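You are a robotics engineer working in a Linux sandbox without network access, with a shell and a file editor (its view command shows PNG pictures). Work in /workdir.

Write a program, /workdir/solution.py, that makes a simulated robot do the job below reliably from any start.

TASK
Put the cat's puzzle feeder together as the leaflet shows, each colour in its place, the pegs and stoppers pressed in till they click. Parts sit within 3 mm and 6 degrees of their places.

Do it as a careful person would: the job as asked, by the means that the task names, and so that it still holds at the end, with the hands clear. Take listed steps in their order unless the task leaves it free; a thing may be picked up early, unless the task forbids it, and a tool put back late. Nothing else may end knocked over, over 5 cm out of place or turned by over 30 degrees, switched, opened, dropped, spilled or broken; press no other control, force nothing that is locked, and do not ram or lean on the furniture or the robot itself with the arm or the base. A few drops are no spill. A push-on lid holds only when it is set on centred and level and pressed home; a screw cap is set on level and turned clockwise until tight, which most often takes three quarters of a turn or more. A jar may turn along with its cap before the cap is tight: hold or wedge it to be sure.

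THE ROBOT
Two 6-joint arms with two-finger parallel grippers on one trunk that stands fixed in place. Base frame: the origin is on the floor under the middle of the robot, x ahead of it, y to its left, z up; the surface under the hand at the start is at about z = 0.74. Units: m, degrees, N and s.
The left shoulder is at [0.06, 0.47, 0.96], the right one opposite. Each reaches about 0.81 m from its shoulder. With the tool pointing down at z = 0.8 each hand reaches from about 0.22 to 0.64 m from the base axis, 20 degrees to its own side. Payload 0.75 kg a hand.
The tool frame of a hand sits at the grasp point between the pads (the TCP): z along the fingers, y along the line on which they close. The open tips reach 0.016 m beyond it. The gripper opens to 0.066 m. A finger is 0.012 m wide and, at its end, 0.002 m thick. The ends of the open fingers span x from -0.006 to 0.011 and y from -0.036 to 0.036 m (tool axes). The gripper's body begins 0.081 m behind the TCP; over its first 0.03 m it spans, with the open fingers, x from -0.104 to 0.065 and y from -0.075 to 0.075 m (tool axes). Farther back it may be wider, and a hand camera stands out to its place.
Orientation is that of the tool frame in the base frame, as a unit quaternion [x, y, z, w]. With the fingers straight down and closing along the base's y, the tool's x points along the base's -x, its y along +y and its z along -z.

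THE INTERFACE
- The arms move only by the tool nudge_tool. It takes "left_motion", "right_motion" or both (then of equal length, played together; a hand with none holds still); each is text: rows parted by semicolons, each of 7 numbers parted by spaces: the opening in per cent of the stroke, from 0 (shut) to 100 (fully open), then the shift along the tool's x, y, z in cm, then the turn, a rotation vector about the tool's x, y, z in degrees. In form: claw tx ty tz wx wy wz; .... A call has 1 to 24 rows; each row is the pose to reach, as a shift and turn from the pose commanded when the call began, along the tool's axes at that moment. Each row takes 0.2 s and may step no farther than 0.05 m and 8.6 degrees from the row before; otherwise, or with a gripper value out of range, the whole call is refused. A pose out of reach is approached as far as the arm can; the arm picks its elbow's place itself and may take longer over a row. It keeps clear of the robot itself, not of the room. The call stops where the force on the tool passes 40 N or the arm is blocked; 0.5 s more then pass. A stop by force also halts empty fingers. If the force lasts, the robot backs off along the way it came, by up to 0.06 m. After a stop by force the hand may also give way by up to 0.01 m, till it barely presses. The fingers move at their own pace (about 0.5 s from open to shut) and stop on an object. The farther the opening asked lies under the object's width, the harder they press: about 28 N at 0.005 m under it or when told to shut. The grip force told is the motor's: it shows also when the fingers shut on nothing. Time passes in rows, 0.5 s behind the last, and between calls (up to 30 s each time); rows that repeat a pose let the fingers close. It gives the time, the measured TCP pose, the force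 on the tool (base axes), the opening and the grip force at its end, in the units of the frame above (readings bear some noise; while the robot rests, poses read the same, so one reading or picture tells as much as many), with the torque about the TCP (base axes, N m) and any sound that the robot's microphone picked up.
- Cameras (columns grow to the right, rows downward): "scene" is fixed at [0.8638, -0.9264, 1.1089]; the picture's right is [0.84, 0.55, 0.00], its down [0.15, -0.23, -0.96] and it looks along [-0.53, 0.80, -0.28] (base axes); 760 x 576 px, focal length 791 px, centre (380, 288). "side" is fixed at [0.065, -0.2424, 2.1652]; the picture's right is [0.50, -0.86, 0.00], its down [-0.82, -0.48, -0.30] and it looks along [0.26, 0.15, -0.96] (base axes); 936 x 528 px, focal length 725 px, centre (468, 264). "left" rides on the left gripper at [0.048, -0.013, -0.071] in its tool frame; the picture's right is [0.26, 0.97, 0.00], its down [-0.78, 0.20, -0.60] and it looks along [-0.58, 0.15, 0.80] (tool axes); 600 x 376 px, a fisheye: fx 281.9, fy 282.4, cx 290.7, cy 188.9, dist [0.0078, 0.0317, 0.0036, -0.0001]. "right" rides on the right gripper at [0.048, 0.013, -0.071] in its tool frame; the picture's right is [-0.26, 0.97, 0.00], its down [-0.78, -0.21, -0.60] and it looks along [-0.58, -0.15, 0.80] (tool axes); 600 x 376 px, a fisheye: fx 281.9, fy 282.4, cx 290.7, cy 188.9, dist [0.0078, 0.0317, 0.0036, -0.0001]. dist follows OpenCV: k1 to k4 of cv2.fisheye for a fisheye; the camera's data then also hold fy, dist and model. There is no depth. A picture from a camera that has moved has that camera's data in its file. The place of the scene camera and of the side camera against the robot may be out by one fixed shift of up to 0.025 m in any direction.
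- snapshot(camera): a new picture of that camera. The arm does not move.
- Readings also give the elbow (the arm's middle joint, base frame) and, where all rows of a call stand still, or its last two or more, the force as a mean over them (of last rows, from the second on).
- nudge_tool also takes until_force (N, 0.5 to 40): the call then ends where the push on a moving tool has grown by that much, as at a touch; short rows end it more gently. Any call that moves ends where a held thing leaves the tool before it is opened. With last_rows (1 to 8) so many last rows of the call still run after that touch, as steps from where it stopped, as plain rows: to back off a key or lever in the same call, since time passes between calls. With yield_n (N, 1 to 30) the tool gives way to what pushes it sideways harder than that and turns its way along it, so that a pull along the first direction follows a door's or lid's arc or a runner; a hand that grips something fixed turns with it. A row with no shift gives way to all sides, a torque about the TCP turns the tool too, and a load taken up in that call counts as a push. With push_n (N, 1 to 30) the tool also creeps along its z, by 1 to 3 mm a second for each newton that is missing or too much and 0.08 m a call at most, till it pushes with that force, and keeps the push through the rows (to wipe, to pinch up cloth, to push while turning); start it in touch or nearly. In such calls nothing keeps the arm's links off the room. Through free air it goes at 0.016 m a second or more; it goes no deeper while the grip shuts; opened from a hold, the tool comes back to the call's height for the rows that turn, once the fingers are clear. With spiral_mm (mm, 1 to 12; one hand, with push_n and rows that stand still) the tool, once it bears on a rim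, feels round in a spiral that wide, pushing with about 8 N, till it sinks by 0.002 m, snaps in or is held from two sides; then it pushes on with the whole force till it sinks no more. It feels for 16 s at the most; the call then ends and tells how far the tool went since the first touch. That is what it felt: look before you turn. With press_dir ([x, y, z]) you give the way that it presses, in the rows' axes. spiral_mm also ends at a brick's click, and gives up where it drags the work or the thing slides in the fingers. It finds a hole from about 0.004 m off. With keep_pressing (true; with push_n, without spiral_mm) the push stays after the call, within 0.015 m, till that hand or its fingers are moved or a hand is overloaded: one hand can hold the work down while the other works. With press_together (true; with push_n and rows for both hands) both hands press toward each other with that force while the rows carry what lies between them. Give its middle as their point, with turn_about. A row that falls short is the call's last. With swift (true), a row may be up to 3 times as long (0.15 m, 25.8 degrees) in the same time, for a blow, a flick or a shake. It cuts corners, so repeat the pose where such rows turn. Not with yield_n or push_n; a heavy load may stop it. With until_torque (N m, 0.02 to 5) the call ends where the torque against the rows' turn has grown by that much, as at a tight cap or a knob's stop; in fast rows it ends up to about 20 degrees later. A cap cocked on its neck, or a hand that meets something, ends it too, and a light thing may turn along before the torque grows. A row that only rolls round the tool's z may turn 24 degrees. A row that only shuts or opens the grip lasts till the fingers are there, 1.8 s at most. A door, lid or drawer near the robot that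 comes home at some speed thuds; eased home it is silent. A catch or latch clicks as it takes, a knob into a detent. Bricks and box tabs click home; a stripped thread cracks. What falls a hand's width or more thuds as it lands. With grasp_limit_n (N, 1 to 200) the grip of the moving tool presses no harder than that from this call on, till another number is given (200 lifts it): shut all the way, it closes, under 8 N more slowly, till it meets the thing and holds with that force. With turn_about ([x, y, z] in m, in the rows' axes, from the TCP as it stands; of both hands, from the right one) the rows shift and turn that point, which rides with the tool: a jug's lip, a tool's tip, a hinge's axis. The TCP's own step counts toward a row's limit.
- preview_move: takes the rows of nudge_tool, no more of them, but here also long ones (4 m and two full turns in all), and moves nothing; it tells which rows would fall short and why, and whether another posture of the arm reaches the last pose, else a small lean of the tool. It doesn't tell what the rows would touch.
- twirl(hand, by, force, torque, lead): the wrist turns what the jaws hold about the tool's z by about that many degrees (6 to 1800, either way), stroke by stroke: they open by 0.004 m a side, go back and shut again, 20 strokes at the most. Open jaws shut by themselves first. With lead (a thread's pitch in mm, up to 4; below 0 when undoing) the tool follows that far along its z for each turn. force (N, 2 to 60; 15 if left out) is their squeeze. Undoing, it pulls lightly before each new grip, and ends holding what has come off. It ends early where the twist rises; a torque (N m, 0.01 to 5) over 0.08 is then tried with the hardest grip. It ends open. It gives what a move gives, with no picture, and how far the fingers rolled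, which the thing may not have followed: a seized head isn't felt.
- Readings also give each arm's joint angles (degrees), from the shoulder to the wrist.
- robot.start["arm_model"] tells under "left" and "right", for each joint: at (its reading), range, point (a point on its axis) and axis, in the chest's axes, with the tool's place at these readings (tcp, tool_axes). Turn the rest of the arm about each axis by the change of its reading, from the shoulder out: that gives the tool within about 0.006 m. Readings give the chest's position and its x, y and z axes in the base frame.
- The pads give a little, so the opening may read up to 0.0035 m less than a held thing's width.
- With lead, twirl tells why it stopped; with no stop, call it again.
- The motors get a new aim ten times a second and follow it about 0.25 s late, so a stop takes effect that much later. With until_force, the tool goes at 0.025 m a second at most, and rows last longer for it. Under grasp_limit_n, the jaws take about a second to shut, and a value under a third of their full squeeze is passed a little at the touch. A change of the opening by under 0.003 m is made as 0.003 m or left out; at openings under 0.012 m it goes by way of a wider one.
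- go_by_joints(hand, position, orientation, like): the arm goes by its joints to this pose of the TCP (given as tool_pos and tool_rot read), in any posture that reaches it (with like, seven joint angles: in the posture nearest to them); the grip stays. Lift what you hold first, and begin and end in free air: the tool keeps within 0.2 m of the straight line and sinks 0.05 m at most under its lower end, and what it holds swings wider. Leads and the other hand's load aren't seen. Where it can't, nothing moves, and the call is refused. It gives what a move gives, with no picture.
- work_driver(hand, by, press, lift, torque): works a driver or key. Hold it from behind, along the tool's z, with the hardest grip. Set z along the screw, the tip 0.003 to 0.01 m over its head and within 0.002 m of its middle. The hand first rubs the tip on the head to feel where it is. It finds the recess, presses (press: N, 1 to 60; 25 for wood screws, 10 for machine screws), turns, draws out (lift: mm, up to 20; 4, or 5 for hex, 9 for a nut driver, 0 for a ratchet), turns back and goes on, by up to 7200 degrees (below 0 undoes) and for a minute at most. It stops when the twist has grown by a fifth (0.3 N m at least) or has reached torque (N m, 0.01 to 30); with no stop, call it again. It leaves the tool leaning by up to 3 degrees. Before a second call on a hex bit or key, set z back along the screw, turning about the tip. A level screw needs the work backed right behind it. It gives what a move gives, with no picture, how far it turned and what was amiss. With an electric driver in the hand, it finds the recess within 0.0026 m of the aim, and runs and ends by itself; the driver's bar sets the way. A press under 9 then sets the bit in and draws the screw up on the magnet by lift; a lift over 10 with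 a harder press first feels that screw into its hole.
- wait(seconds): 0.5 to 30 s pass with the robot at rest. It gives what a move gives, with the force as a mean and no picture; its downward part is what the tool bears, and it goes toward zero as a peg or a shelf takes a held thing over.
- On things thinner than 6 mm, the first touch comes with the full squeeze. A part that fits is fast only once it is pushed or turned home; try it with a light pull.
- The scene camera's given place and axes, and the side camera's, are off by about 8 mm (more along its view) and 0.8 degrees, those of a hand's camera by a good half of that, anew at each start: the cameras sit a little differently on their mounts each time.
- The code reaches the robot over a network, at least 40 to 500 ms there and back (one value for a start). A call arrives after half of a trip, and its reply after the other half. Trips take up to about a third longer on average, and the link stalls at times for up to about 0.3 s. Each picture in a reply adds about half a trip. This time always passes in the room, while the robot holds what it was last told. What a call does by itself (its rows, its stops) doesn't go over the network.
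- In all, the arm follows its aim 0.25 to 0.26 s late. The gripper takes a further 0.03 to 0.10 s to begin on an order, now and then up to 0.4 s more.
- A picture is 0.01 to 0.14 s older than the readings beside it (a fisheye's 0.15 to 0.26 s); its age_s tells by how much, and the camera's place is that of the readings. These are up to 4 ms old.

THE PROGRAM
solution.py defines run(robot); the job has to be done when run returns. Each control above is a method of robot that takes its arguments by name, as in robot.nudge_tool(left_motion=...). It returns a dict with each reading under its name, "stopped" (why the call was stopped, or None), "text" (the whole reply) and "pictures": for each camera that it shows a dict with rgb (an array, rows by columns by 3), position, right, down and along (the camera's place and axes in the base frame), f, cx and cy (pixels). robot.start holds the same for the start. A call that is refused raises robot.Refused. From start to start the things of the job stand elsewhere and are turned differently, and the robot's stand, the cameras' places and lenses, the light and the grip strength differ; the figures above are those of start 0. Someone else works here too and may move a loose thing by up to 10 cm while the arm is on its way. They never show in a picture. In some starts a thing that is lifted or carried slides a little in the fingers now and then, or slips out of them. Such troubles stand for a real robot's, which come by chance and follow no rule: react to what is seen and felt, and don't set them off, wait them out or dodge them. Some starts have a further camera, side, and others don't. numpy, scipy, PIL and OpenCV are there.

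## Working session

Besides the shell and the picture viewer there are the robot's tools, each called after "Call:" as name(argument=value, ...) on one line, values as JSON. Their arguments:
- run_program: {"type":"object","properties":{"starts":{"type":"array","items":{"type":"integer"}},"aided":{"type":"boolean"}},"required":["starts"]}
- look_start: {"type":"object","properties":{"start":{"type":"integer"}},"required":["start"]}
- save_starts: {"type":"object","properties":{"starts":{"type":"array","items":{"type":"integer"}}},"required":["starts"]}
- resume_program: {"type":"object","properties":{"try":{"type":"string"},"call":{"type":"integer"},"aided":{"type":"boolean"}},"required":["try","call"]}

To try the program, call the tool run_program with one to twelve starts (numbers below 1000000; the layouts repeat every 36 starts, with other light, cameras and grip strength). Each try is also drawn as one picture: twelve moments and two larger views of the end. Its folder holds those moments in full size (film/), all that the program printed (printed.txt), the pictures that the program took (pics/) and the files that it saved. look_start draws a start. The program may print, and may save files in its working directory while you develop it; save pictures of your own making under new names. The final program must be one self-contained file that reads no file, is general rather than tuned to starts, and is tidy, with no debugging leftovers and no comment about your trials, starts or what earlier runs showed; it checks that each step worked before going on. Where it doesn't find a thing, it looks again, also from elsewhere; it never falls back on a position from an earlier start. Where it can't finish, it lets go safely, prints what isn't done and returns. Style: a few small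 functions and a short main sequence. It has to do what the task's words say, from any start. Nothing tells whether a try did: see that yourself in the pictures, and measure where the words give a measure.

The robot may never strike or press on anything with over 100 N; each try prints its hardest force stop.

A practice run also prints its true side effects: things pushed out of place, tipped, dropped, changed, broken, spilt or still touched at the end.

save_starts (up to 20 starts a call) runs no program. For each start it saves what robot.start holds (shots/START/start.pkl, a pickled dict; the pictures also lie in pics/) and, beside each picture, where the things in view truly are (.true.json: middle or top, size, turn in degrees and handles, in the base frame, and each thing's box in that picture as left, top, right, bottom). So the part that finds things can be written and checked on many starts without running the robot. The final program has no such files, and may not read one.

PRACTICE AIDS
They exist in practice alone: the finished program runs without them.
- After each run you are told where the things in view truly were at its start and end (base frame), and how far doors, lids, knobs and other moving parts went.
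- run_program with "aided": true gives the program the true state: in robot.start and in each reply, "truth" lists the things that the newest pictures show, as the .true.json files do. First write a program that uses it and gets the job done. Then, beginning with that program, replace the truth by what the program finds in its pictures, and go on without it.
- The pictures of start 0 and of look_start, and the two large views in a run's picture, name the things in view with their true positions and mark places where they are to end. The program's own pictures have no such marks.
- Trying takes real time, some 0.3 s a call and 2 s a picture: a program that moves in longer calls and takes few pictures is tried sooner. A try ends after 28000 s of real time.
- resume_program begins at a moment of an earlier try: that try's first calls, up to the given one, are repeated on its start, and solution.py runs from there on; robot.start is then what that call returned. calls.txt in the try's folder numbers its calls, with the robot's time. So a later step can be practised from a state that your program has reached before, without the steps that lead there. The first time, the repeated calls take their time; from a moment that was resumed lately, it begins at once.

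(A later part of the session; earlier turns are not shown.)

```bash
cd /workdir; cat src/p1_geometry.py src/p2_models.py
```

```text
"""Puts the cat's puzzle feeder together.

The hand cameras match outlines of the base, the mat and the parts against each picture. That gives
the places of the parts and keeps a calibration of both arms up to date. A planner picks grasps that
clear the scene, with a put-down or a hand-over where one grasp can't do. Poses are 4 x 4 matrices in
the mat's frame (z = 0 on its top) unless a name says otherwise.
"""
from dataclasses import dataclass, field, replace
from itertools import product

import cv2
import numpy as np
from scipy.spatial import ConvexHull
from scipy.spatial.transform import Rotation

cv2.setNumThreads(1)
RNG = np.random.default_rng(0)
DEG = np.pi / 180
X, Y, Z = np.eye(3)


class Trouble(Exception):
    """A step did not work out."""


# ---------------------------------------------------------------- geometry

def pose(turn=np.eye(3), place=(0, 0, 0)):
    turn, place = np.asarray(turn), np.asarray(place)
    out = np.zeros(np.broadcast_shapes(turn.shape[:-2], place.shape[:-1]) + (4, 4))
    out[..., :3, :3], out[..., :3, 3], out[..., 3, 3] = turn, place, 1
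    return out


def shift(place):
    return pose(place=place)


def spin(axis, angle):
    """The turn about the x, y or z axis (0, 1, 2)."""
    out, i, j = shift(np.zeros(np.shape(angle) + (3,))), (axis + 1) % 3, (axis + 2) % 3
    out[..., i, i] = out[..., j, j] = np.cos(angle)
    out[..., j, i], out[..., i, j] = np.sin(angle), -np.sin(angle)
    return out


def flat_pose(x, y, yaw, z=0.0):
    return shift(np.stack(np.broadcast_arrays(x, y, z), -1)) @ spin(2, yaw)


def planar(T):
    return T[0, 3], T[1, 3], np.arctan2(T[1, 0], T[0, 0])


def inv(T):
    back = np.swapaxes(T[..., :3, :3], -1, -2)
    return pose(back, -(back @ T[..., :3, 3:])[..., 0])


def twist(x):
    x = np.array(x, float)
    return pose(Rotation.from_rotvec(x[..., 3:]).as_matrix(), x[..., :3])


def untwist(T):
    return np.concatenate([T[..., :3, 3], Rotation.from_matrix(T[..., :3, :3]).as_rotvec()], -1)


def carry(T, points):
    return points @ np.swapaxes(T[..., :3, :3], -1, -2) + T[..., None, :3, 3]


def norm(v):
    return np.linalg.norm(v, axis=-1)


def unit(v):
    return v / np.maximum(norm(v), 1e-12)[..., None]


def grid(*axes):
    return np.stack(np.meshgrid(*axes, indexing="ij"), -1).reshape(-1, len(axes))


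def ring(x, y, z, radius, n=32):
    angle = np.arange(n) * 2 * np.pi / n
    return np.c_[x + radius * np.cos(angle), y + radius * np.sin(angle), np.full(n, z)]


def rect(x, y, z, width, depth):
    return np.array([[x + i * width / 2, y + j * depth / 2, z] for i, j in ((-1, -1), (1, -1), (1, 1), (-1, 1))])


def block(x, y, width, depth, low, high):
    return np.vstack([rect(x, y, low, width, depth), rect(x, y, high, width, depth)])


def lathe(*profile):
    return np.vstack([ring(0, 0, z, radius * 1.003) for radius, z in profile])


def faces(points):
    return np.unique(ConvexHull(points).equations.round(6), axis=0)


def outside(planes, points):
    """How far each point lies outside each convex body: (bodies, points)."""
    return (planes[..., :3] @ points.T + planes[..., 3:]).max(-2)


def hidden(eye, points, planes, grow=0.0):
    """Which points lie behind any of the convex bodies, seen from the eye."""
    near = planes[..., :3] @ eye[:, None] + planes[..., 3:] - grow
    far = planes[..., :3] @ points.T + planes[..., 3:] - grow
    cross = near / (near - far + 1e-12)
    enter, leave = np.where(near >= far, cross, 0).max(-2), np.where(near < far, cross, 1).min(-2)
    return (np.maximum(enter, 0) < np.minimum(leave, 1)).any(0)


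def creases(points):
    """The edges of a convex body: both ends and the normals of both faces."""
    hull = ConvexHull(points)
    normal = hull.equations[:, :3]
    return [(points[corner[k - 1]], points[corner[k - 2]], normal[i], normal[j])
            for i, corner in enumerate(hull.simplices) for k, j in enumerate(hull.neighbors[i])
            if i < j and normal[i] @ normal[j] < 0.99999]


class Shape:
    """A body made of convex pieces, with sampled edges. Marks are loops drawn on faces that look up."""
    SIDES = np.vstack([ring(0, 0, 0, 1, 12), Z, -Z])

    def __init__(self, *pieces, marks=(), edged=True, step=0.0015):
        self.corners = np.vstack(pieces)
        self.middle = (self.corners.min(0) + self.corners.max(0)) / 2
        self.radius = norm(self.corners - self.middle).max()
        self.hulls = np.array([np.c_[self.SIDES, -(piece @ self.SIDES.T).max(0)] for piece in pieces])
        self.pieces = [faces(piece)[None] for piece in pieces if edged]
        edges = [edge for piece in pieces if edged for edge in creases(piece)]
        edges += [(a, b, Z, Z) for loop in marks for a, b in zip(loop, np.roll(loop, -1, 0))]
        a, b, left, right = map(np.array, zip(*edges))
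        count = np.ceil(norm(b - a) / step).astype(int)
        i = np.repeat(np.arange(len(a)), count)
        along = (np.concatenate([np.arange(n) for n in count]) + 0.5) / count[i]
        points = a[i] + along[:, None] * (b - a)[i]
        mark = (left == right).all(1)[i]
        keep = np.ones(len(i), bool)
        for piece, sign in product(self.pieces, (1, -1)):
            keep &= mark | (outside(piece, points + sign * 1e-4 * unit(left - right)[i])[0] > -1e-6)
        i = i[keep]
        self.points, self.along, self.left, self.right = points[keep], unit(b - a)[i], left[i], right[i]
        self.length = (norm(b - a) / count)[i]
        self.mark, picks = mark[keep], [0]
        for _ in range(39):
            picks.append(norm(self.points[:, None] - self.points[picks]).min(1).argmax())
        self.samples = self.points[picks]
        self.sharp = self.mark | ((self.left * self.right).sum(1) < 0.6)

    def outline(self, eye, gap):
        """Edge points seen from the eye, about gap radians apart: places, directions and how plain they should be."""
        sight = eye - self.points
        left, right = (sight * self.left).sum(1) > 0, (sight * self.right).sum(1) > 0
        i = np.flatnonzero((left != right) | (left & self.sharp))
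        run = np.cumsum(self.length[i] * norm(np.cross(sight[i], self.along[i])) / norm(sight[i]) ** 2)
        i = i[np.diff(run // gap, prepend=-1) > 0]
        for piece in self.pieces:
            i = i[~hidden(eye, self.points[i], piece, -2e-4)]
        return self.points[i], self.along[i], np.where((left != right) | self.mark, 1, 0.3)[i]

    def bounds(self, T):
        return self.hulls @ inv(T)


# ---------------------------------------------------------------- the kit

TABLE, DECK, MAT_HEIGHT = -0.012, 0.022, 0.752
POST_HOLES = [(-0.135, 0.06), (-0.015, 0.06)]
TALL_HOLES = [(0.045, 0.07), (0.133, 0.07), (0.089, 0.024)]
SHORT_HOLES = [(0.089, 0.07), (0.045, 0.024), (0.133, 0.024)]
FENCE_SLOTS = [(0.056, -0.052), (0.094, -0.052), (0.132, -0.052)]
RECESSES = [(-0.125, -0.054), (-0.064, -0.054), (-0.003, -0.054)]
PEG_RACK = [(u, v) for u in (0.245, 0.3, 0.355) for v in (0.032, 0.088)]
STOPPER_RACK = [(-0.218, 0.022), (-0.218, 0.078)]
STANDS = [(0.3, 0.06, 0.17, 0.1, 0.014), (0.29, -0.085, 0.13, 0.084, 0.012), (-0.335, 0.025, 0.1, 0.036, 0.016),
          (-0.218, 0.05, 0.028, 0.096, 0.015)]

BASE = Shape(block(0, 0, 0.32, 0.2, 0, DECK), edged=False, marks=[
    rect(0, 0, DECK, 0.32, 0.2), *[rect(*at, DECK, 0.0144, 0.0223) for at in POST_HOLES],
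    *[ring(*at, DECK, 0.0051, 16) for at in TALL_HOLES + SHORT_HOLES],
    *[rect(*at, DECK, 0.0067, 0.0707) for at in FENCE_SLOTS], *[ring(*at, DECK, 0.0227) for at in RECESSES]])
MAT = Shape(
    block(0, -0.0158, 0.84, 0.31, TABLE, 0), *[block(*stand[:4], 0, stand[4]) for stand in STANDS],
    *[block(u, v, 0.009, 0.009, 0, 0.008) for u in (-0.34, -0.28) for v in (0.087, 0.115)], edged=False, step=0.003,
    marks=[rect(0, -0.0158, 0, 0.8376, 0.3075), *[rect(u, v, h, w, d) for u, v, w, d, h in STANDS],
           *[ring(*at, 0.014, 0.0055, 16) for at in PEG_RACK]])
SHEET = np.array([[-0.21, 0, 0], [0.21, 0, 0], [0.21, 0.1485, 0.2572], [-0.21, 0.1485, 0.2572]]) + (TABLE + 0.005) * Z
LEAFLET = Shape(block(0, 0.1485, 0.42, 0.297, -0.15, 0), edged=False, step=0.006, marks=[rect(0, 0.1485, 0, 0.42, 0.297)])
LEAN = shift((TABLE + 0.005) * Z) @ spin(0, 60 * DEG)


def peg(height):
    head = [(0.009 * np.cos(a), height - 0.009 + 0.009 * np.sin(a)) for a in np.radians([0, 22, 45, 67, 85])]
    return Shape(lathe((0.009, 0), *head), lathe((0.0049, 0.001), (0.0049, -0.011), (0.003, -0.013)))


def fence():
    y = np.array([-0.035, -0.031, -0.0215, -0.0135, -0.004, 0.004, 0.0135, 0.0215, 0.031, 0.035])
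    top = 0.0368 + 0.0036 * np.cos(y * 2 * np.pi / 0.035)
    return Shape(*[np.array([(x, y[k], z) for x in (-0.003, 0.003) for k in piece for z in (0, top[k])])
                   for piece in ((0, 1, 2), (2, 3), (3, 4, 5, 6), (6, 7), (7, 8, 9))])


POST = Shape(block(0, 0, 0.0138, 0.0218, 0, 0.0615), *[block(0, y, 0.0138, 0.0073, 0.0615, 0.085) for y in (-0.00725, 0.00725)])
DRUM = Shape(lathe((0.0162, -0.05), (0.019, -0.0472), (0.019, 0.0472), (0.0162, 0.05)), lathe((0.002, -0.069), (0.002, 0.069)))
STOPPER = Shape(block(0, 0, 0.0136, 0.0214, 0, 0.012), block(0, 0, 0.0128, 0.0063, -0.014, 0.001))
TALL, SHORT, FENCE = peg(0.052), peg(0.03), fence()
WELL = Shape(lathe((0.022, 0), (0.022, 0.03)), marks=[ring(0, 0, 0.03, 0.0192)])
COVER = Shape(lathe((0.024, 0.007), (0.024, 0.0105)), lathe((0.0077, 0.01), (0.0077, 0.026), (0.005, 0.029)),
              lathe((0.018, 0), (0.018, 0.008)))


# ---------------------------------------------------------------- the arms

TIP = np.array([0.0035, 0, 0.0155])
STROKE = 0.066
LIMITS = np.radians([[-170, -98, 16, -168, 12, -168], [170, 66, 170, 168, 119, 168]])
MOUNTS = {1: pose(Rotation.from_quat([0.24892, 0.19166, -0.57908, -0.75231]).as_matrix(), [0.048, -0.013, -0.071]),
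          -1: pose(Rotation.from_quat([0.19166, 0.24892, -0.75231, -0.57908]).as_matrix(), [0.048, 0.013, -0.071])}
UPPER_ARM, FOREARM, HAND = np.array([0.06, 0, 0.3]), 0.3, 0.1997
FINGER = [np.array([(-0.0013, 0, 0.0155), (0.0084, 0, 0.0155), (-0.0013, 0.0023, 0.0155), (0.0084, 0.0023, 0.0155),
                    (-0.027, 0.007, -0.056), (-0.027, 0.02, -0.056), (0.0195, 0.0055, -0.04), (0.0205, 0.0285, -0.044),
                    (0, 0.03, -0.06)]),
          np.vstack([ring(0.0205, -0.054, y, 0.0095, 12)[:, [0, 2, 1]] for y in (0.006, 0.029)]),
          block(-0.0025, 0.018, 0.049, 0.024, -0.085, -0.06)]
FINGER_FACETS = [np.linspace(corners, np.roll(corners, -1, 0), 12, axis=1).reshape(-1, 3)
                 for piece in FINGER for corners in piece[ConvexHull(piece).simplices]]
FINGER_EDGES = [((-0.0013, 0, 0.0155), (0.0084, 0, 0.0155), 4), ((-0.0013, 0, 0.0155), (-0.025, 0.0065, -0.05), 30),
                ((0.0084, 0.0023, 0.0155), (0.0165, 0.02, -0.025), 22)]


class OpenFingers:
    """The edges of the open fingers that the hand's own camera sees."""

    @staticmethod
    def outline(*_):
        points = np.vstack([np.linspace(a, b, n + 2)[1:-1] for a, b, n in FINGER_EDGES]) + 0.03295 * Y
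        along = np.vstack([np.tile(unit(np.subtract(b, a)), (n, 1)) for a, b, n in FINGER_EDGES])
        points, along = (np.vstack([a, a * [1, -1, 1]]) for a in (points, along))
        return points, along, np.ones(len(points))


def links(side, q):
    """The elbow's and the tool's pose in the robot's frame; side is 1 for the left arm, -1 for the right."""
    q = np.moveaxis(q, -1, 0)
    elbow = shift([0.06, 0.47 * side, 0.96]) @ spin(2, -side * q[0]) @ spin(1, q[1]) @ shift(UPPER_ARM) @ spin(1, q[2])
    wrist = elbow @ shift(FOREARM * Z) @ spin(2, -side * q[3]) @ spin(1, q[4]) @ spin(2, -side * q[5])
    return elbow, wrist @ shift(HAND * Z)


def solve_arm(side, tool):
    """The joint angles for tool poses in the robot's frame; out of reach the elbow comes out straight."""
    wrist = tool[..., :3, 3] - HAND * tool[..., :3, 2] - [0.06, 0.47 * side, 0.96]
    upper, kink = norm(UPPER_ARM), np.arctan2(UPPER_ARM[0], UPPER_ARM[2])
    bend = np.arccos(np.clip((norm(wrist) ** 2 - upper ** 2 - FOREARM ** 2) / (2 * upper * FOREARM), -1, 1))
    waist = np.arctan2(wrist[..., 1], wrist[..., 0])
    shoulder = (np.arctan2(norm(wrist[..., :2]), wrist[..., 2]) - kink
                - np.arctan2(FOREARM * np.sin(bend), upper + FOREARM * np.cos(bend)))
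    rest = spin(1, -shoulder - bend - kink) @ spin(2, -waist) @ tool
    return np.stack([-side * waist, shoulder, bend + kink, -side * np.arctan2(rest[..., 1, 2], rest[..., 0, 2]),
                     np.arccos(np.clip(rest[..., 2, 2], -1, 1)), -side * np.arctan2(rest[..., 2, 1], -rest[..., 2, 0])], -1)


def aim(place, heading, lean=0, roll=0):
    """A tool pose that points down and leans toward the heading (degrees), where its camera looks unless rolled."""
    return shift(place) @ spin(2, heading * DEG) @ spin(1, np.pi - lean * DEG) @ spin(2, roll * DEG)
```

```bash
cd /workdir; cat src/p3_vision.py src/p4_arm.py
```

```text
# ---------------------------------------------------------------- pictures

class View:
    """One picture of a hand camera, with the arm's readings and the camera's pose."""

    def __init__(self, picture, arm, fingers=True):
        self.picture, self.rgb, self.arm, self.maps = picture, picture["rgb"], arm, {}
        self.focal, self.centre = np.array([picture["f"], picture["fy"]]), np.array([picture["cx"], picture["cy"]])
        self.lens = np.r_[picture["dist"][::-1], 1]
        axes = Rotation.from_matrix(np.c_[picture["right"], picture["down"], picture["along"]]).as_matrix()
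        self.q = solve_arm(arm.side, pose(axes, picture["position"]) @ inv(MOUNTS[arm.side]))
        self.pose = arm.tool(self.q) @ arm.mount
        self.tones = (cv2.GaussianBlur(np.sqrt(self.rgb + np.float32(8)), (0, 0), 0.7) * 320).astype(np.int16)
        self.clear = cv2.circle(np.zeros(self.rgb.shape[:2], np.uint8), self.centre.astype(int), 307, 1, -1)
        for side, corners in product((1, -1) if fingers else (), FINGER_FACETS):
            self.blot(self.clear, carry(inv(arm.mount), (corners + arm.width / 2 * Y) * [1, side, 1]))
        self.clear = cv2.erode(self.clear, np.ones((7, 7)), borderValue=0)

    def project(self, points):
        """Pixels of points given in the camera's frame."""
        off = np.sqrt(points[..., 0] ** 2 + points[..., 1] ** 2) + 1e-9
        angle = np.minimum(np.arctan2(off, points[..., 2]), 2)
        return points[..., :2] * (angle * np.polyval(self.lens, angle * angle) / off)[..., None] * self.focal + self.centre

    def blot(self, mask, rim):
        cv2.fillPoly(mask, [self.project(rim).round().astype(np.int32)], 0)

    def sees(self, points, blockers=None):
        """Which points (camera's frame) are in the picture and behind neither the fingers nor the blockers."""
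        free = self.sample(self.clear, self.project(points)[None])[0] > 0 if len(points) else np.zeros(0, bool)
        if blockers is not None and len(blockers):
            free[free] = ~hidden(np.zeros(3), points[free], blockers, 0.0007)
        return free

    def outline(self, shape, T, gap, blockers=None):
        """The part of the shape's outline that shows when the shape stands at T in the camera's frame."""
        outline = shape.outline(inv(T)[:3, 3], gap)
        seen = self.sees(carry(T, outline[0]), blockers)
        return [a[seen] for a in outline]

    @staticmethod
    def sample(image, pixels):
        pixels = pixels.astype(np.float32)
        return cv2.remap(image, pixels[..., 0], pixels[..., 1], cv2.INTER_LINEAR).astype(np.float32)

    def likeness(self, paint):
        """How much each pixel looks like a paint, 0 to 255: hue, range of saturation, range of brightness."""
        if paint not in self.maps:
            hue, dull, vivid, dark, bright = paint
            r, g, b = cv2.split(cv2.GaussianBlur(self.rgb * self.arm.gains.astype(np.float32), (0, 0), 0.8))
            tint = (r - g + 0.577j * (r + g - 2 * b)) / (r + g + b + 30) * np.complex64(np.exp(-1j * hue * DEG))
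            stray = abs(tint.imag) / (0.03 + 0.13 * abs(tint.real))
            margins = (np.minimum(tint.real - dull, vivid - tint.real) / (0.02 + 0.15 * dull), (1 - stray) * 3,
                       np.minimum(r + g + b - 3 * dark, 3 * bright - r - g - b) / 30)
            self.maps[paint] = (255 * np.prod([0.5 + 0.5 * np.tanh(m) for m in margins], 0)).astype(np.uint8)
        return self.maps[paint]

    def edge_map(self, blur):
        """Blurred edge strength as a vector at twice the edge's angle, so that crossing edges count against."""
        if blur not in self.maps:
            du, dv = (cv2.Sobel(self.tones, cv2.CV_32F, *order) / 64 for order in ((1, 0), (0, 1)))
            uu, uv, vv = (cv2.transform(a, np.ones((1, 3))) for a in (du * du, du * dv, dv * dv))
            strength = np.dstack([vv - uu, -2 * uv]) / (np.sqrt(uu + vv)[..., None] + 15) ** 2
            self.maps[blur] = (cv2.GaussianBlur(strength * self.clear[..., None], (0, 0), blur) * (1 + blur) * 500).astype(np.int16)
        return self.maps[blur]

    def match(self, outline, poses, blur):
        """How well the outline lies on edges at each pose (camera's frame), summed over its points."""
        points, along, plain = outline
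        if not len(points):
            return np.zeros(len(poses))
        if len(poses) > 2000:
            return np.concatenate([self.match(outline, some, blur) for some in np.array_split(poses, len(poses) // 1000)])
        pixels = self.project(carry(poses, points))
        u, v = np.moveaxis(self.project(carry(poses, points + 1e-4 * along)) - pixels, -1, 0)
        edge = self.sample(self.edge_map(blur), pixels)
        return ((edge[..., 0] * (u * u - v * v) + edge[..., 1] * 2 * u * v) / (u * u + v * v + 1e-12)) @ plain / 1000

    def nearest_edges(self, pixels, across, reach):
        """The offset to the best edge across each pixel, and a weight for it."""
        steps = np.arange(-reach - 1, reach + 1.01, 0.5)
        line = pixels[:, None] + steps[:, None] * across[:, None]
        tones = sum(self.sample(self.tones, line + k * across[:, None, ::-1] * [1, -1]) for k in (-1.2, 0, 1.2)) / 48
        slope = norm(tones[:, 2:] - tones[:, :-2])
        before, here, after = slope[:, :-2], slope[:, 1:-1], slope[:, 2:]
        weight = ((here >= after) & (here > before)) * (here / (here + 12)) ** 2
        best = np.arange(len(pixels)), np.argmax(weight * np.exp(-(steps[2:-2] / reach) ** 2), 1)
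        fine = 0.25 * (after - before)[best] / np.maximum((2 * here - before - after)[best], 1e-6)
        return steps[2:-2][best[1]] + np.clip(fine, -0.5, 0.5), weight[best]


@dataclass
class Fit:
    x: np.ndarray
    spread: np.ndarray
    hits: np.ndarray
    counts: np.ndarray

    @property
    def share(self):
        return self.hits.sum() / (self.counts.sum() + 5)


def climb(frames, targets, spread, blurs, tries=400):
    """A random search for the offsets, on less and less blurred edges."""
    best, root = np.zeros((1, len(spread))), np.linalg.cholesky(spread)
    for k, blur in enumerate(blurs):
        x = best[RNG.integers(len(best), size=tries)] + 0.65 ** k * RNG.normal(size=(tries, len(root))) @ root.T
        x[:len(best)] = best
        poses = frames(x)
        score = sum(view.match(view.outline(shape, poses[0, i], 0.03, blockers), poses[:, i], blur)
                    for i, (view, shape, blockers) in enumerate(targets))
        best = x[np.argsort(-score)[:6]]
    return best[0]


def fit(frames, targets, spread, blurs=(), reaches=(5, 3, 2, 2), gap=0.012, trust=1.0):
    """Finds the offsets x that lay outlines on picture edges, given their prior covariance and the trust in an edge point.

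    targets lists (view, shape, blockers); frames maps rows of x to each target's pose in its camera's frame.
    """
    x, prior = climb(frames, targets, spread, blurs), np.linalg.inv(spread) / trust
    for reach in reaches:
        poses = frames(x + 1e-6 * np.eye(len(x) + 1, len(x), -1))
        rows = [np.zeros((0, len(x) + 4))]
        for i, (view, shape, blockers) in enumerate(targets):
            points, along, plain = view.outline(shape, poses[0, i], gap, blockers)
            if len(points):
                pixels = view.project(carry(poses[:, i], points))
                across = unit(view.project(carry(poses[0, i], points + 1e-4 * along)) - pixels[0])[:, ::-1] * [1, -1]
                slopes = ((pixels[1:] - pixels[0]) * across).sum(-1).T / 1e-6
                rows.append(np.c_[(slopes, *view.nearest_edges(pixels[0], across, reach), plain, np.full(len(points), i))])
        rows, step = np.vstack(rows), 0 * x
        slopes, (offset, weight, plain, which) = rows[:, :-4], rows[:, -4:].T
        for _ in range(4):
            weighted = slopes.T * 2 * weight * plain / (1 + ((offset - slopes @ step) * 4 / reach) ** 2)
            information = weighted @ slopes + prior
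            step = np.linalg.solve(information, weighted @ offset - prior @ x)
        x = x + step
    hit = (abs(offset - slopes @ step) < 1) & (weight > 0.12)
    return Fit(x, np.linalg.inv(information), *(np.bincount(which.astype(int), w, len(targets)) for w in (hit * plain, plain)))


def fit_pose(shape, T, views, sigma, about=None, blockers=lambda view: None, **options):
    """Refines the pose of a shape in several views; sigma is the prior spread of a twist in the frame about."""
    about, cameras = T if about is None else about, np.array([inv(view.pose) for view in views])
    found = fit(lambda x: cameras @ (about @ twist(x) @ inv(about) @ T)[:, None],
                [(view, shape, blockers(view)) for view in views], np.diag(np.square(sigma)), **options)
    return about @ twist(found.x) @ inv(about) @ T, found


def painted(paint, points, views, masks):
    """How well the points (rows, columns, 3) show the paint, as a mean over the views that see them."""
    total, weight = 0, 4
    for view, mask in zip(views, masks):
        local = carry(inv(view.pose).astype(np.float32), points.astype(np.float32))
        pixels = view.project(local)
        seen = view.sample(mask, pixels) / (norm(local) ** 2 + 0.02)
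        total, weight = total + seen * view.sample(view.likeness(paint), pixels) / 255, weight + seen
    return total / weight


def sweep(shape, poses, views, sigma, blurs, keep=6):
    """Tries a shape that shows from above at many poses, and refines the best few that differ."""
    score, found = 0, []
    for camera, view in ((inv(view.pose), view) for view in views):
        score += view.match(shape.outline(inv(camera @ poses[len(poses) // 2])[:3, 3], 0.06), camera @ poses, blurs[0])
    poses = poses[np.argsort(-score)[:2000]]
    while len(found) < keep and len(poses):
        found.append(fit_pose(shape, poses[0], views, sigma, blurs=blurs, reaches=(6, 4, 3, 2)))
        poses = poses[norm(carry(poses, shape.corners) - carry(poses[0], shape.corners)).max(1) > 0.03]
    return max(found, key=lambda one: one[1].hits.sum() * one[1].share)


def find_mount(pictures, arm):
    """Where the camera sits on the hand, from the open fingers in its pictures."""
    views = [View(picture, arm, False) for picture in pictures]
    for view in views:
        view.pose = np.eye(4)
    T, found = fit_pose(OpenFingers, inv(MOUNTS[arm.side]), views, np.array([4, 4, 5, 4, 4, 4]) * 1e-3,
                        blurs=(4, 4, 2.5, 2.5, 1.5, 1), reaches=(6, 4, 3, 2))
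    return inv(T), found.share


# ---------------------------------------------------------------- calibration and motion

class Rig:
    """A Kalman filter over each arm's joint and shoulder offsets against the mat, and the base's x, y and yaw on it."""
    ARM, BOARD = {1: slice(0, 9), -1: slice(9, 18)}, slice(18, 21)

    def __init__(self):
        self.robot = inv(flat_pose(0.45, 0, -np.pi / 2, MAT_HEIGHT))
        self.state = np.zeros(21)
        self.spread = np.diag(np.square([0.08, 0.02, 0.02, 0.08, 0.08, 0.08, 0.03, 0.03, 0.008] * 2 + [0.004, 0.004, 0.02]))

    @property
    def base(self):
        return flat_pose(*self.state[self.BOARD])

    def tool(self, side, q, x=0):
        """The tool's true pose at these joint readings."""
        offsets = (self.state + x)[..., self.ARM[side]]
        return self.robot @ shift(offsets[..., 6:]) @ links(side, q + offsets[..., :6])[1]

    def joints(self, side, tool):
        """The joint readings at which the tool truly stands at this pose."""
        offsets = self.state[self.ARM[side]]
        return solve_arm(side, shift(-offsets[6:]) @ inv(self.robot) @ tool) - offsets[:6]

    def frames(self, view, x):
        camera = inv(self.tool(view.arm.side, view.q, x) @ view.arm.mount)
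        return np.stack([camera, camera @ flat_pose(*(self.state + x)[:, self.BOARD].T)], 1)

    def loosen(self, which, sigma):
        self.spread[which, which] += np.diag(np.square(sigma))

    def adopt(self, view):
        """Takes in the pose that was found for this view."""
        x, noise = np.zeros(21), np.diag(np.repeat([0.003, 0.01], 3) ** 2)
        for _ in range(5):
            miss = untwist(self.frames(view, x + 1e-6 * np.eye(22, 21, -1))[:, 0] @ view.pose)
            slopes = (miss[1:] - miss[0]).T / 1e-6
            gain = self.spread @ slopes.T @ np.linalg.inv(slopes @ self.spread @ slopes.T + noise)
            x = gain @ (slopes @ x - miss[0])
        self.state, self.spread = self.state + x, self.spread - gain @ slopes @ self.spread

    def register(self, view, blockers):
        """Fits the mat and the base in the view and sets its pose. Returns which of them are not where expected."""
        self.loosen(self.ARM[view.arm.side], [5e-4] * 3 + [1e-3] * 3 + [1e-4] * 3)
        view.pose = self.tool(view.arm.side, view.q) @ view.arm.mount
        targets = [(view, MAT, np.vstack([blockers, BASE.bounds(self.base)]) @ view.pose), (view, BASE, blockers @ view.pose)]
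        found = fit(lambda x: self.frames(view, x), targets, self.spread, gap=0.016)
        for doubt in (0, 1, 4):
            if (found.hits < 0.75 * found.counts - 5).any():
                spread = 4 * self.spread + doubt * np.diag(np.square([0.005] * 20 + [0.01]))
                again = fit(lambda x: self.frames(view, x), targets, spread, (7, 5, 3.5, 2.5, 1.5), gap=0.016)
                found = again if again.share > found.share + 15 / (found.counts.sum() + 5) else found
        view.fit = found
        lost = [shape for shape, hits, count in zip((MAT, BASE), found.hits, found.counts) if hits < 0.45 * count - 12]
        if not lost:
            self.state, self.spread = self.state + found.x, (found.spread + found.spread.T) / 2
            view.pose = self.tool(view.arm.side, view.q) @ view.arm.mount
        return lost


class Arm:
    """One arm. Its joints stick and sag, so each order leads its aim by the lag that is to be expected."""
    STIFFNESS = np.array([43, 265, 227, 10, 37, 10.4])
    STILL = np.radians([0.02, 0.08, 0.08, 0.05, 0.05, 0.1])

    def __init__(self, robot, rig, side):
        self.robot, self.rig, self.side, self.name = robot, rig, side, "left" if side > 0 else "right"
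        self.mount, self.gains, self.opening = MOUNTS[side], np.ones(3), STROKE
        self.held = self.grip = self.first_grip = self.order = None
        self.bias, self.sounds = np.zeros((2, 6)), ""
        self.read(robot.start)

    def read(self, reply):
        turn = Rotation.from_quat(reply[self.name + "_tool_rot"]).as_matrix()
        self.q = solve_arm(self.side, pose(turn, reply[self.name + "_tool_pos"]))
        self.width = reply[self.name + "_grip_width"]
        self.sounds += "".join(line for line in reply["text"].splitlines() if line.startswith("heard"))

    def tool(self, q=None):
        return self.rig.tool(self.side, self.q if q is None else q)

    def joints(self, tool):
        return self.rig.joints(self.side, tool)

    def hulls(self):
        return hand_hulls(self.tool(), self.width)

    def lags(self, q):
        """How far the joints stay off their orders after falling and after rising to q."""
        reach = 0.306 * np.sin(q[1] + 0.2) + 0.3 * np.sin(q[1] + q[2])
        return self.bias + np.radians([[0.28, 3.8 * reach, 0.9, 0.12, 0.25, 0.33], [-0.28, 0.85 * reach, 0.1, -0.12, 0.05, -0.33]])

    def lag(self, q, way, before):
        return np.where(abs(way) < self.STILL, before, np.where(way > 0, *self.lags(q)[::-1]))

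    def call(self, control, **arguments):
        try:
            reply = control(**arguments)
        except self.robot.Refused as refusal:
            raise Trouble(str(refusal))
        self.read(reply)
        return reply["stopped"]

    def go(self, order):
        """Gives the joints one order. This lands more exactly than rows do."""
        T = links(self.side, order)[1]
        stopped = self.call(self.robot.go_by_joints, hand=self.name, position=T[:3, 3].tolist(),
                            orientation=Rotation.from_matrix(T[:3, :3]).as_quat().tolist(), like=np.insert(order / DEG, 2, 0).tolist())
        self.order = order
        return stopped

    def anchor(self):
        """Gives the arm a known order for where it stands, since rows count from the last order."""
        self.go(self.q - self.lags(self.q).mean(0))

    def unless(self, stopped):
        if stopped:
            self.anchor()
            raise Trouble(stopped)

    def send(self, orders, opening=None):
        """Plays joint orders as rows, adding rows where a step is too long."""
        self.opening, path = self.opening if opening is None else opening, [self.order]
        for order in orders:
            poses = links(self.side, np.linspace(path[-1], order, 9))[1]
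            steps = untwist(inv(poses[:-1]) @ poses[1:]) * 8
            rows = 1 + int(max(norm(steps[:, :3]).max() / 0.044, norm(steps[:, 3:]).max() / (7.8 * DEG)))
            path += list(np.linspace(path[-1], order, rows + 1)[1:])
        for part in np.array_split(np.array(path[1:]), 1 + (len(path) - 2) // 24):
            rows = untwist(inv(links(self.side, self.order)[1]) @ links(self.side, part)[1]) * np.repeat([100, 1 / DEG], 3)
            text = ";".join(" ".join(f"{v:.4f}" for v in (np.clip(100 * self.opening / STROKE, 0, 100), *row)) for row in rows)
            stopped, self.order = self.call(self.robot.nudge_tool, **{self.name + "_motion": text}), part[-1]
            self.unless(stopped)

    def follow(self, path, opening=None):
        """Moves through joint readings, after taking up the joints' play."""
        lag = self.lag(self.q, path[0] - self.q, self.q - self.order)
        orders = [self.q - lag]
        for here, q in zip([self.q, *path], path):
            lag = self.lag(q, q - here, lag)
            orders.append(q - lag)
        self.send(orders + orders[-1:], opening)

    def glide(self, tool):
        """Moves the tool in a straight line."""
        start = self.tool()
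        path = self.joints(start @ twist(np.linspace(0, 1, 4)[1:, None] * untwist(inv(start) @ tool)))
        self.follow(self.near(path))

    def near(self, q):
        if abs(q - self.q).max() > 60 * DEG:
            raise Trouble("the arm can't go straight there")
        return q

    def step(self, tool, force=np.zeros(3), at=TIP):
        """A short move to a pose, at which a point of the tool is to press with the force."""
        q = self.near(self.joints(tool))
        points = carry(self.tool(q + 1e-6 * np.eye(7, 6, -1)), at[None])[:, 0]
        q = q + (points[1:] - points[0]) / 1e-6 @ force / self.STIFFNESS
        self.unless(self.go(q - self.lag(q, q - self.q, self.q - self.order)))

    def creep(self, tool, at=TIP):
        """A short move in free air, which teaches the lags. Returns how far a point of the tool is off sideways."""
        way = self.joints(tool) - self.q
        self.step(tool)
        error = np.clip(self.q - self.joints(tool), -0.5 * DEG, 0.5 * DEG) * [way < -self.STILL, way > self.STILL]
        self.bias = np.clip(self.bias + [0.4, 0.5, 0.5, 0.15, 0.3, 0.15] * error, -0.6 * DEG, 0.6 * DEG)
        return norm(self.miss(tool, at)[:2])

    def miss(self, tool, at=TIP):
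        return (carry(self.tool(), at[None]) - carry(tool, at[None]))[0]

    def squeeze(self, opening):
        self.send([self.order] * 3, opening)
```

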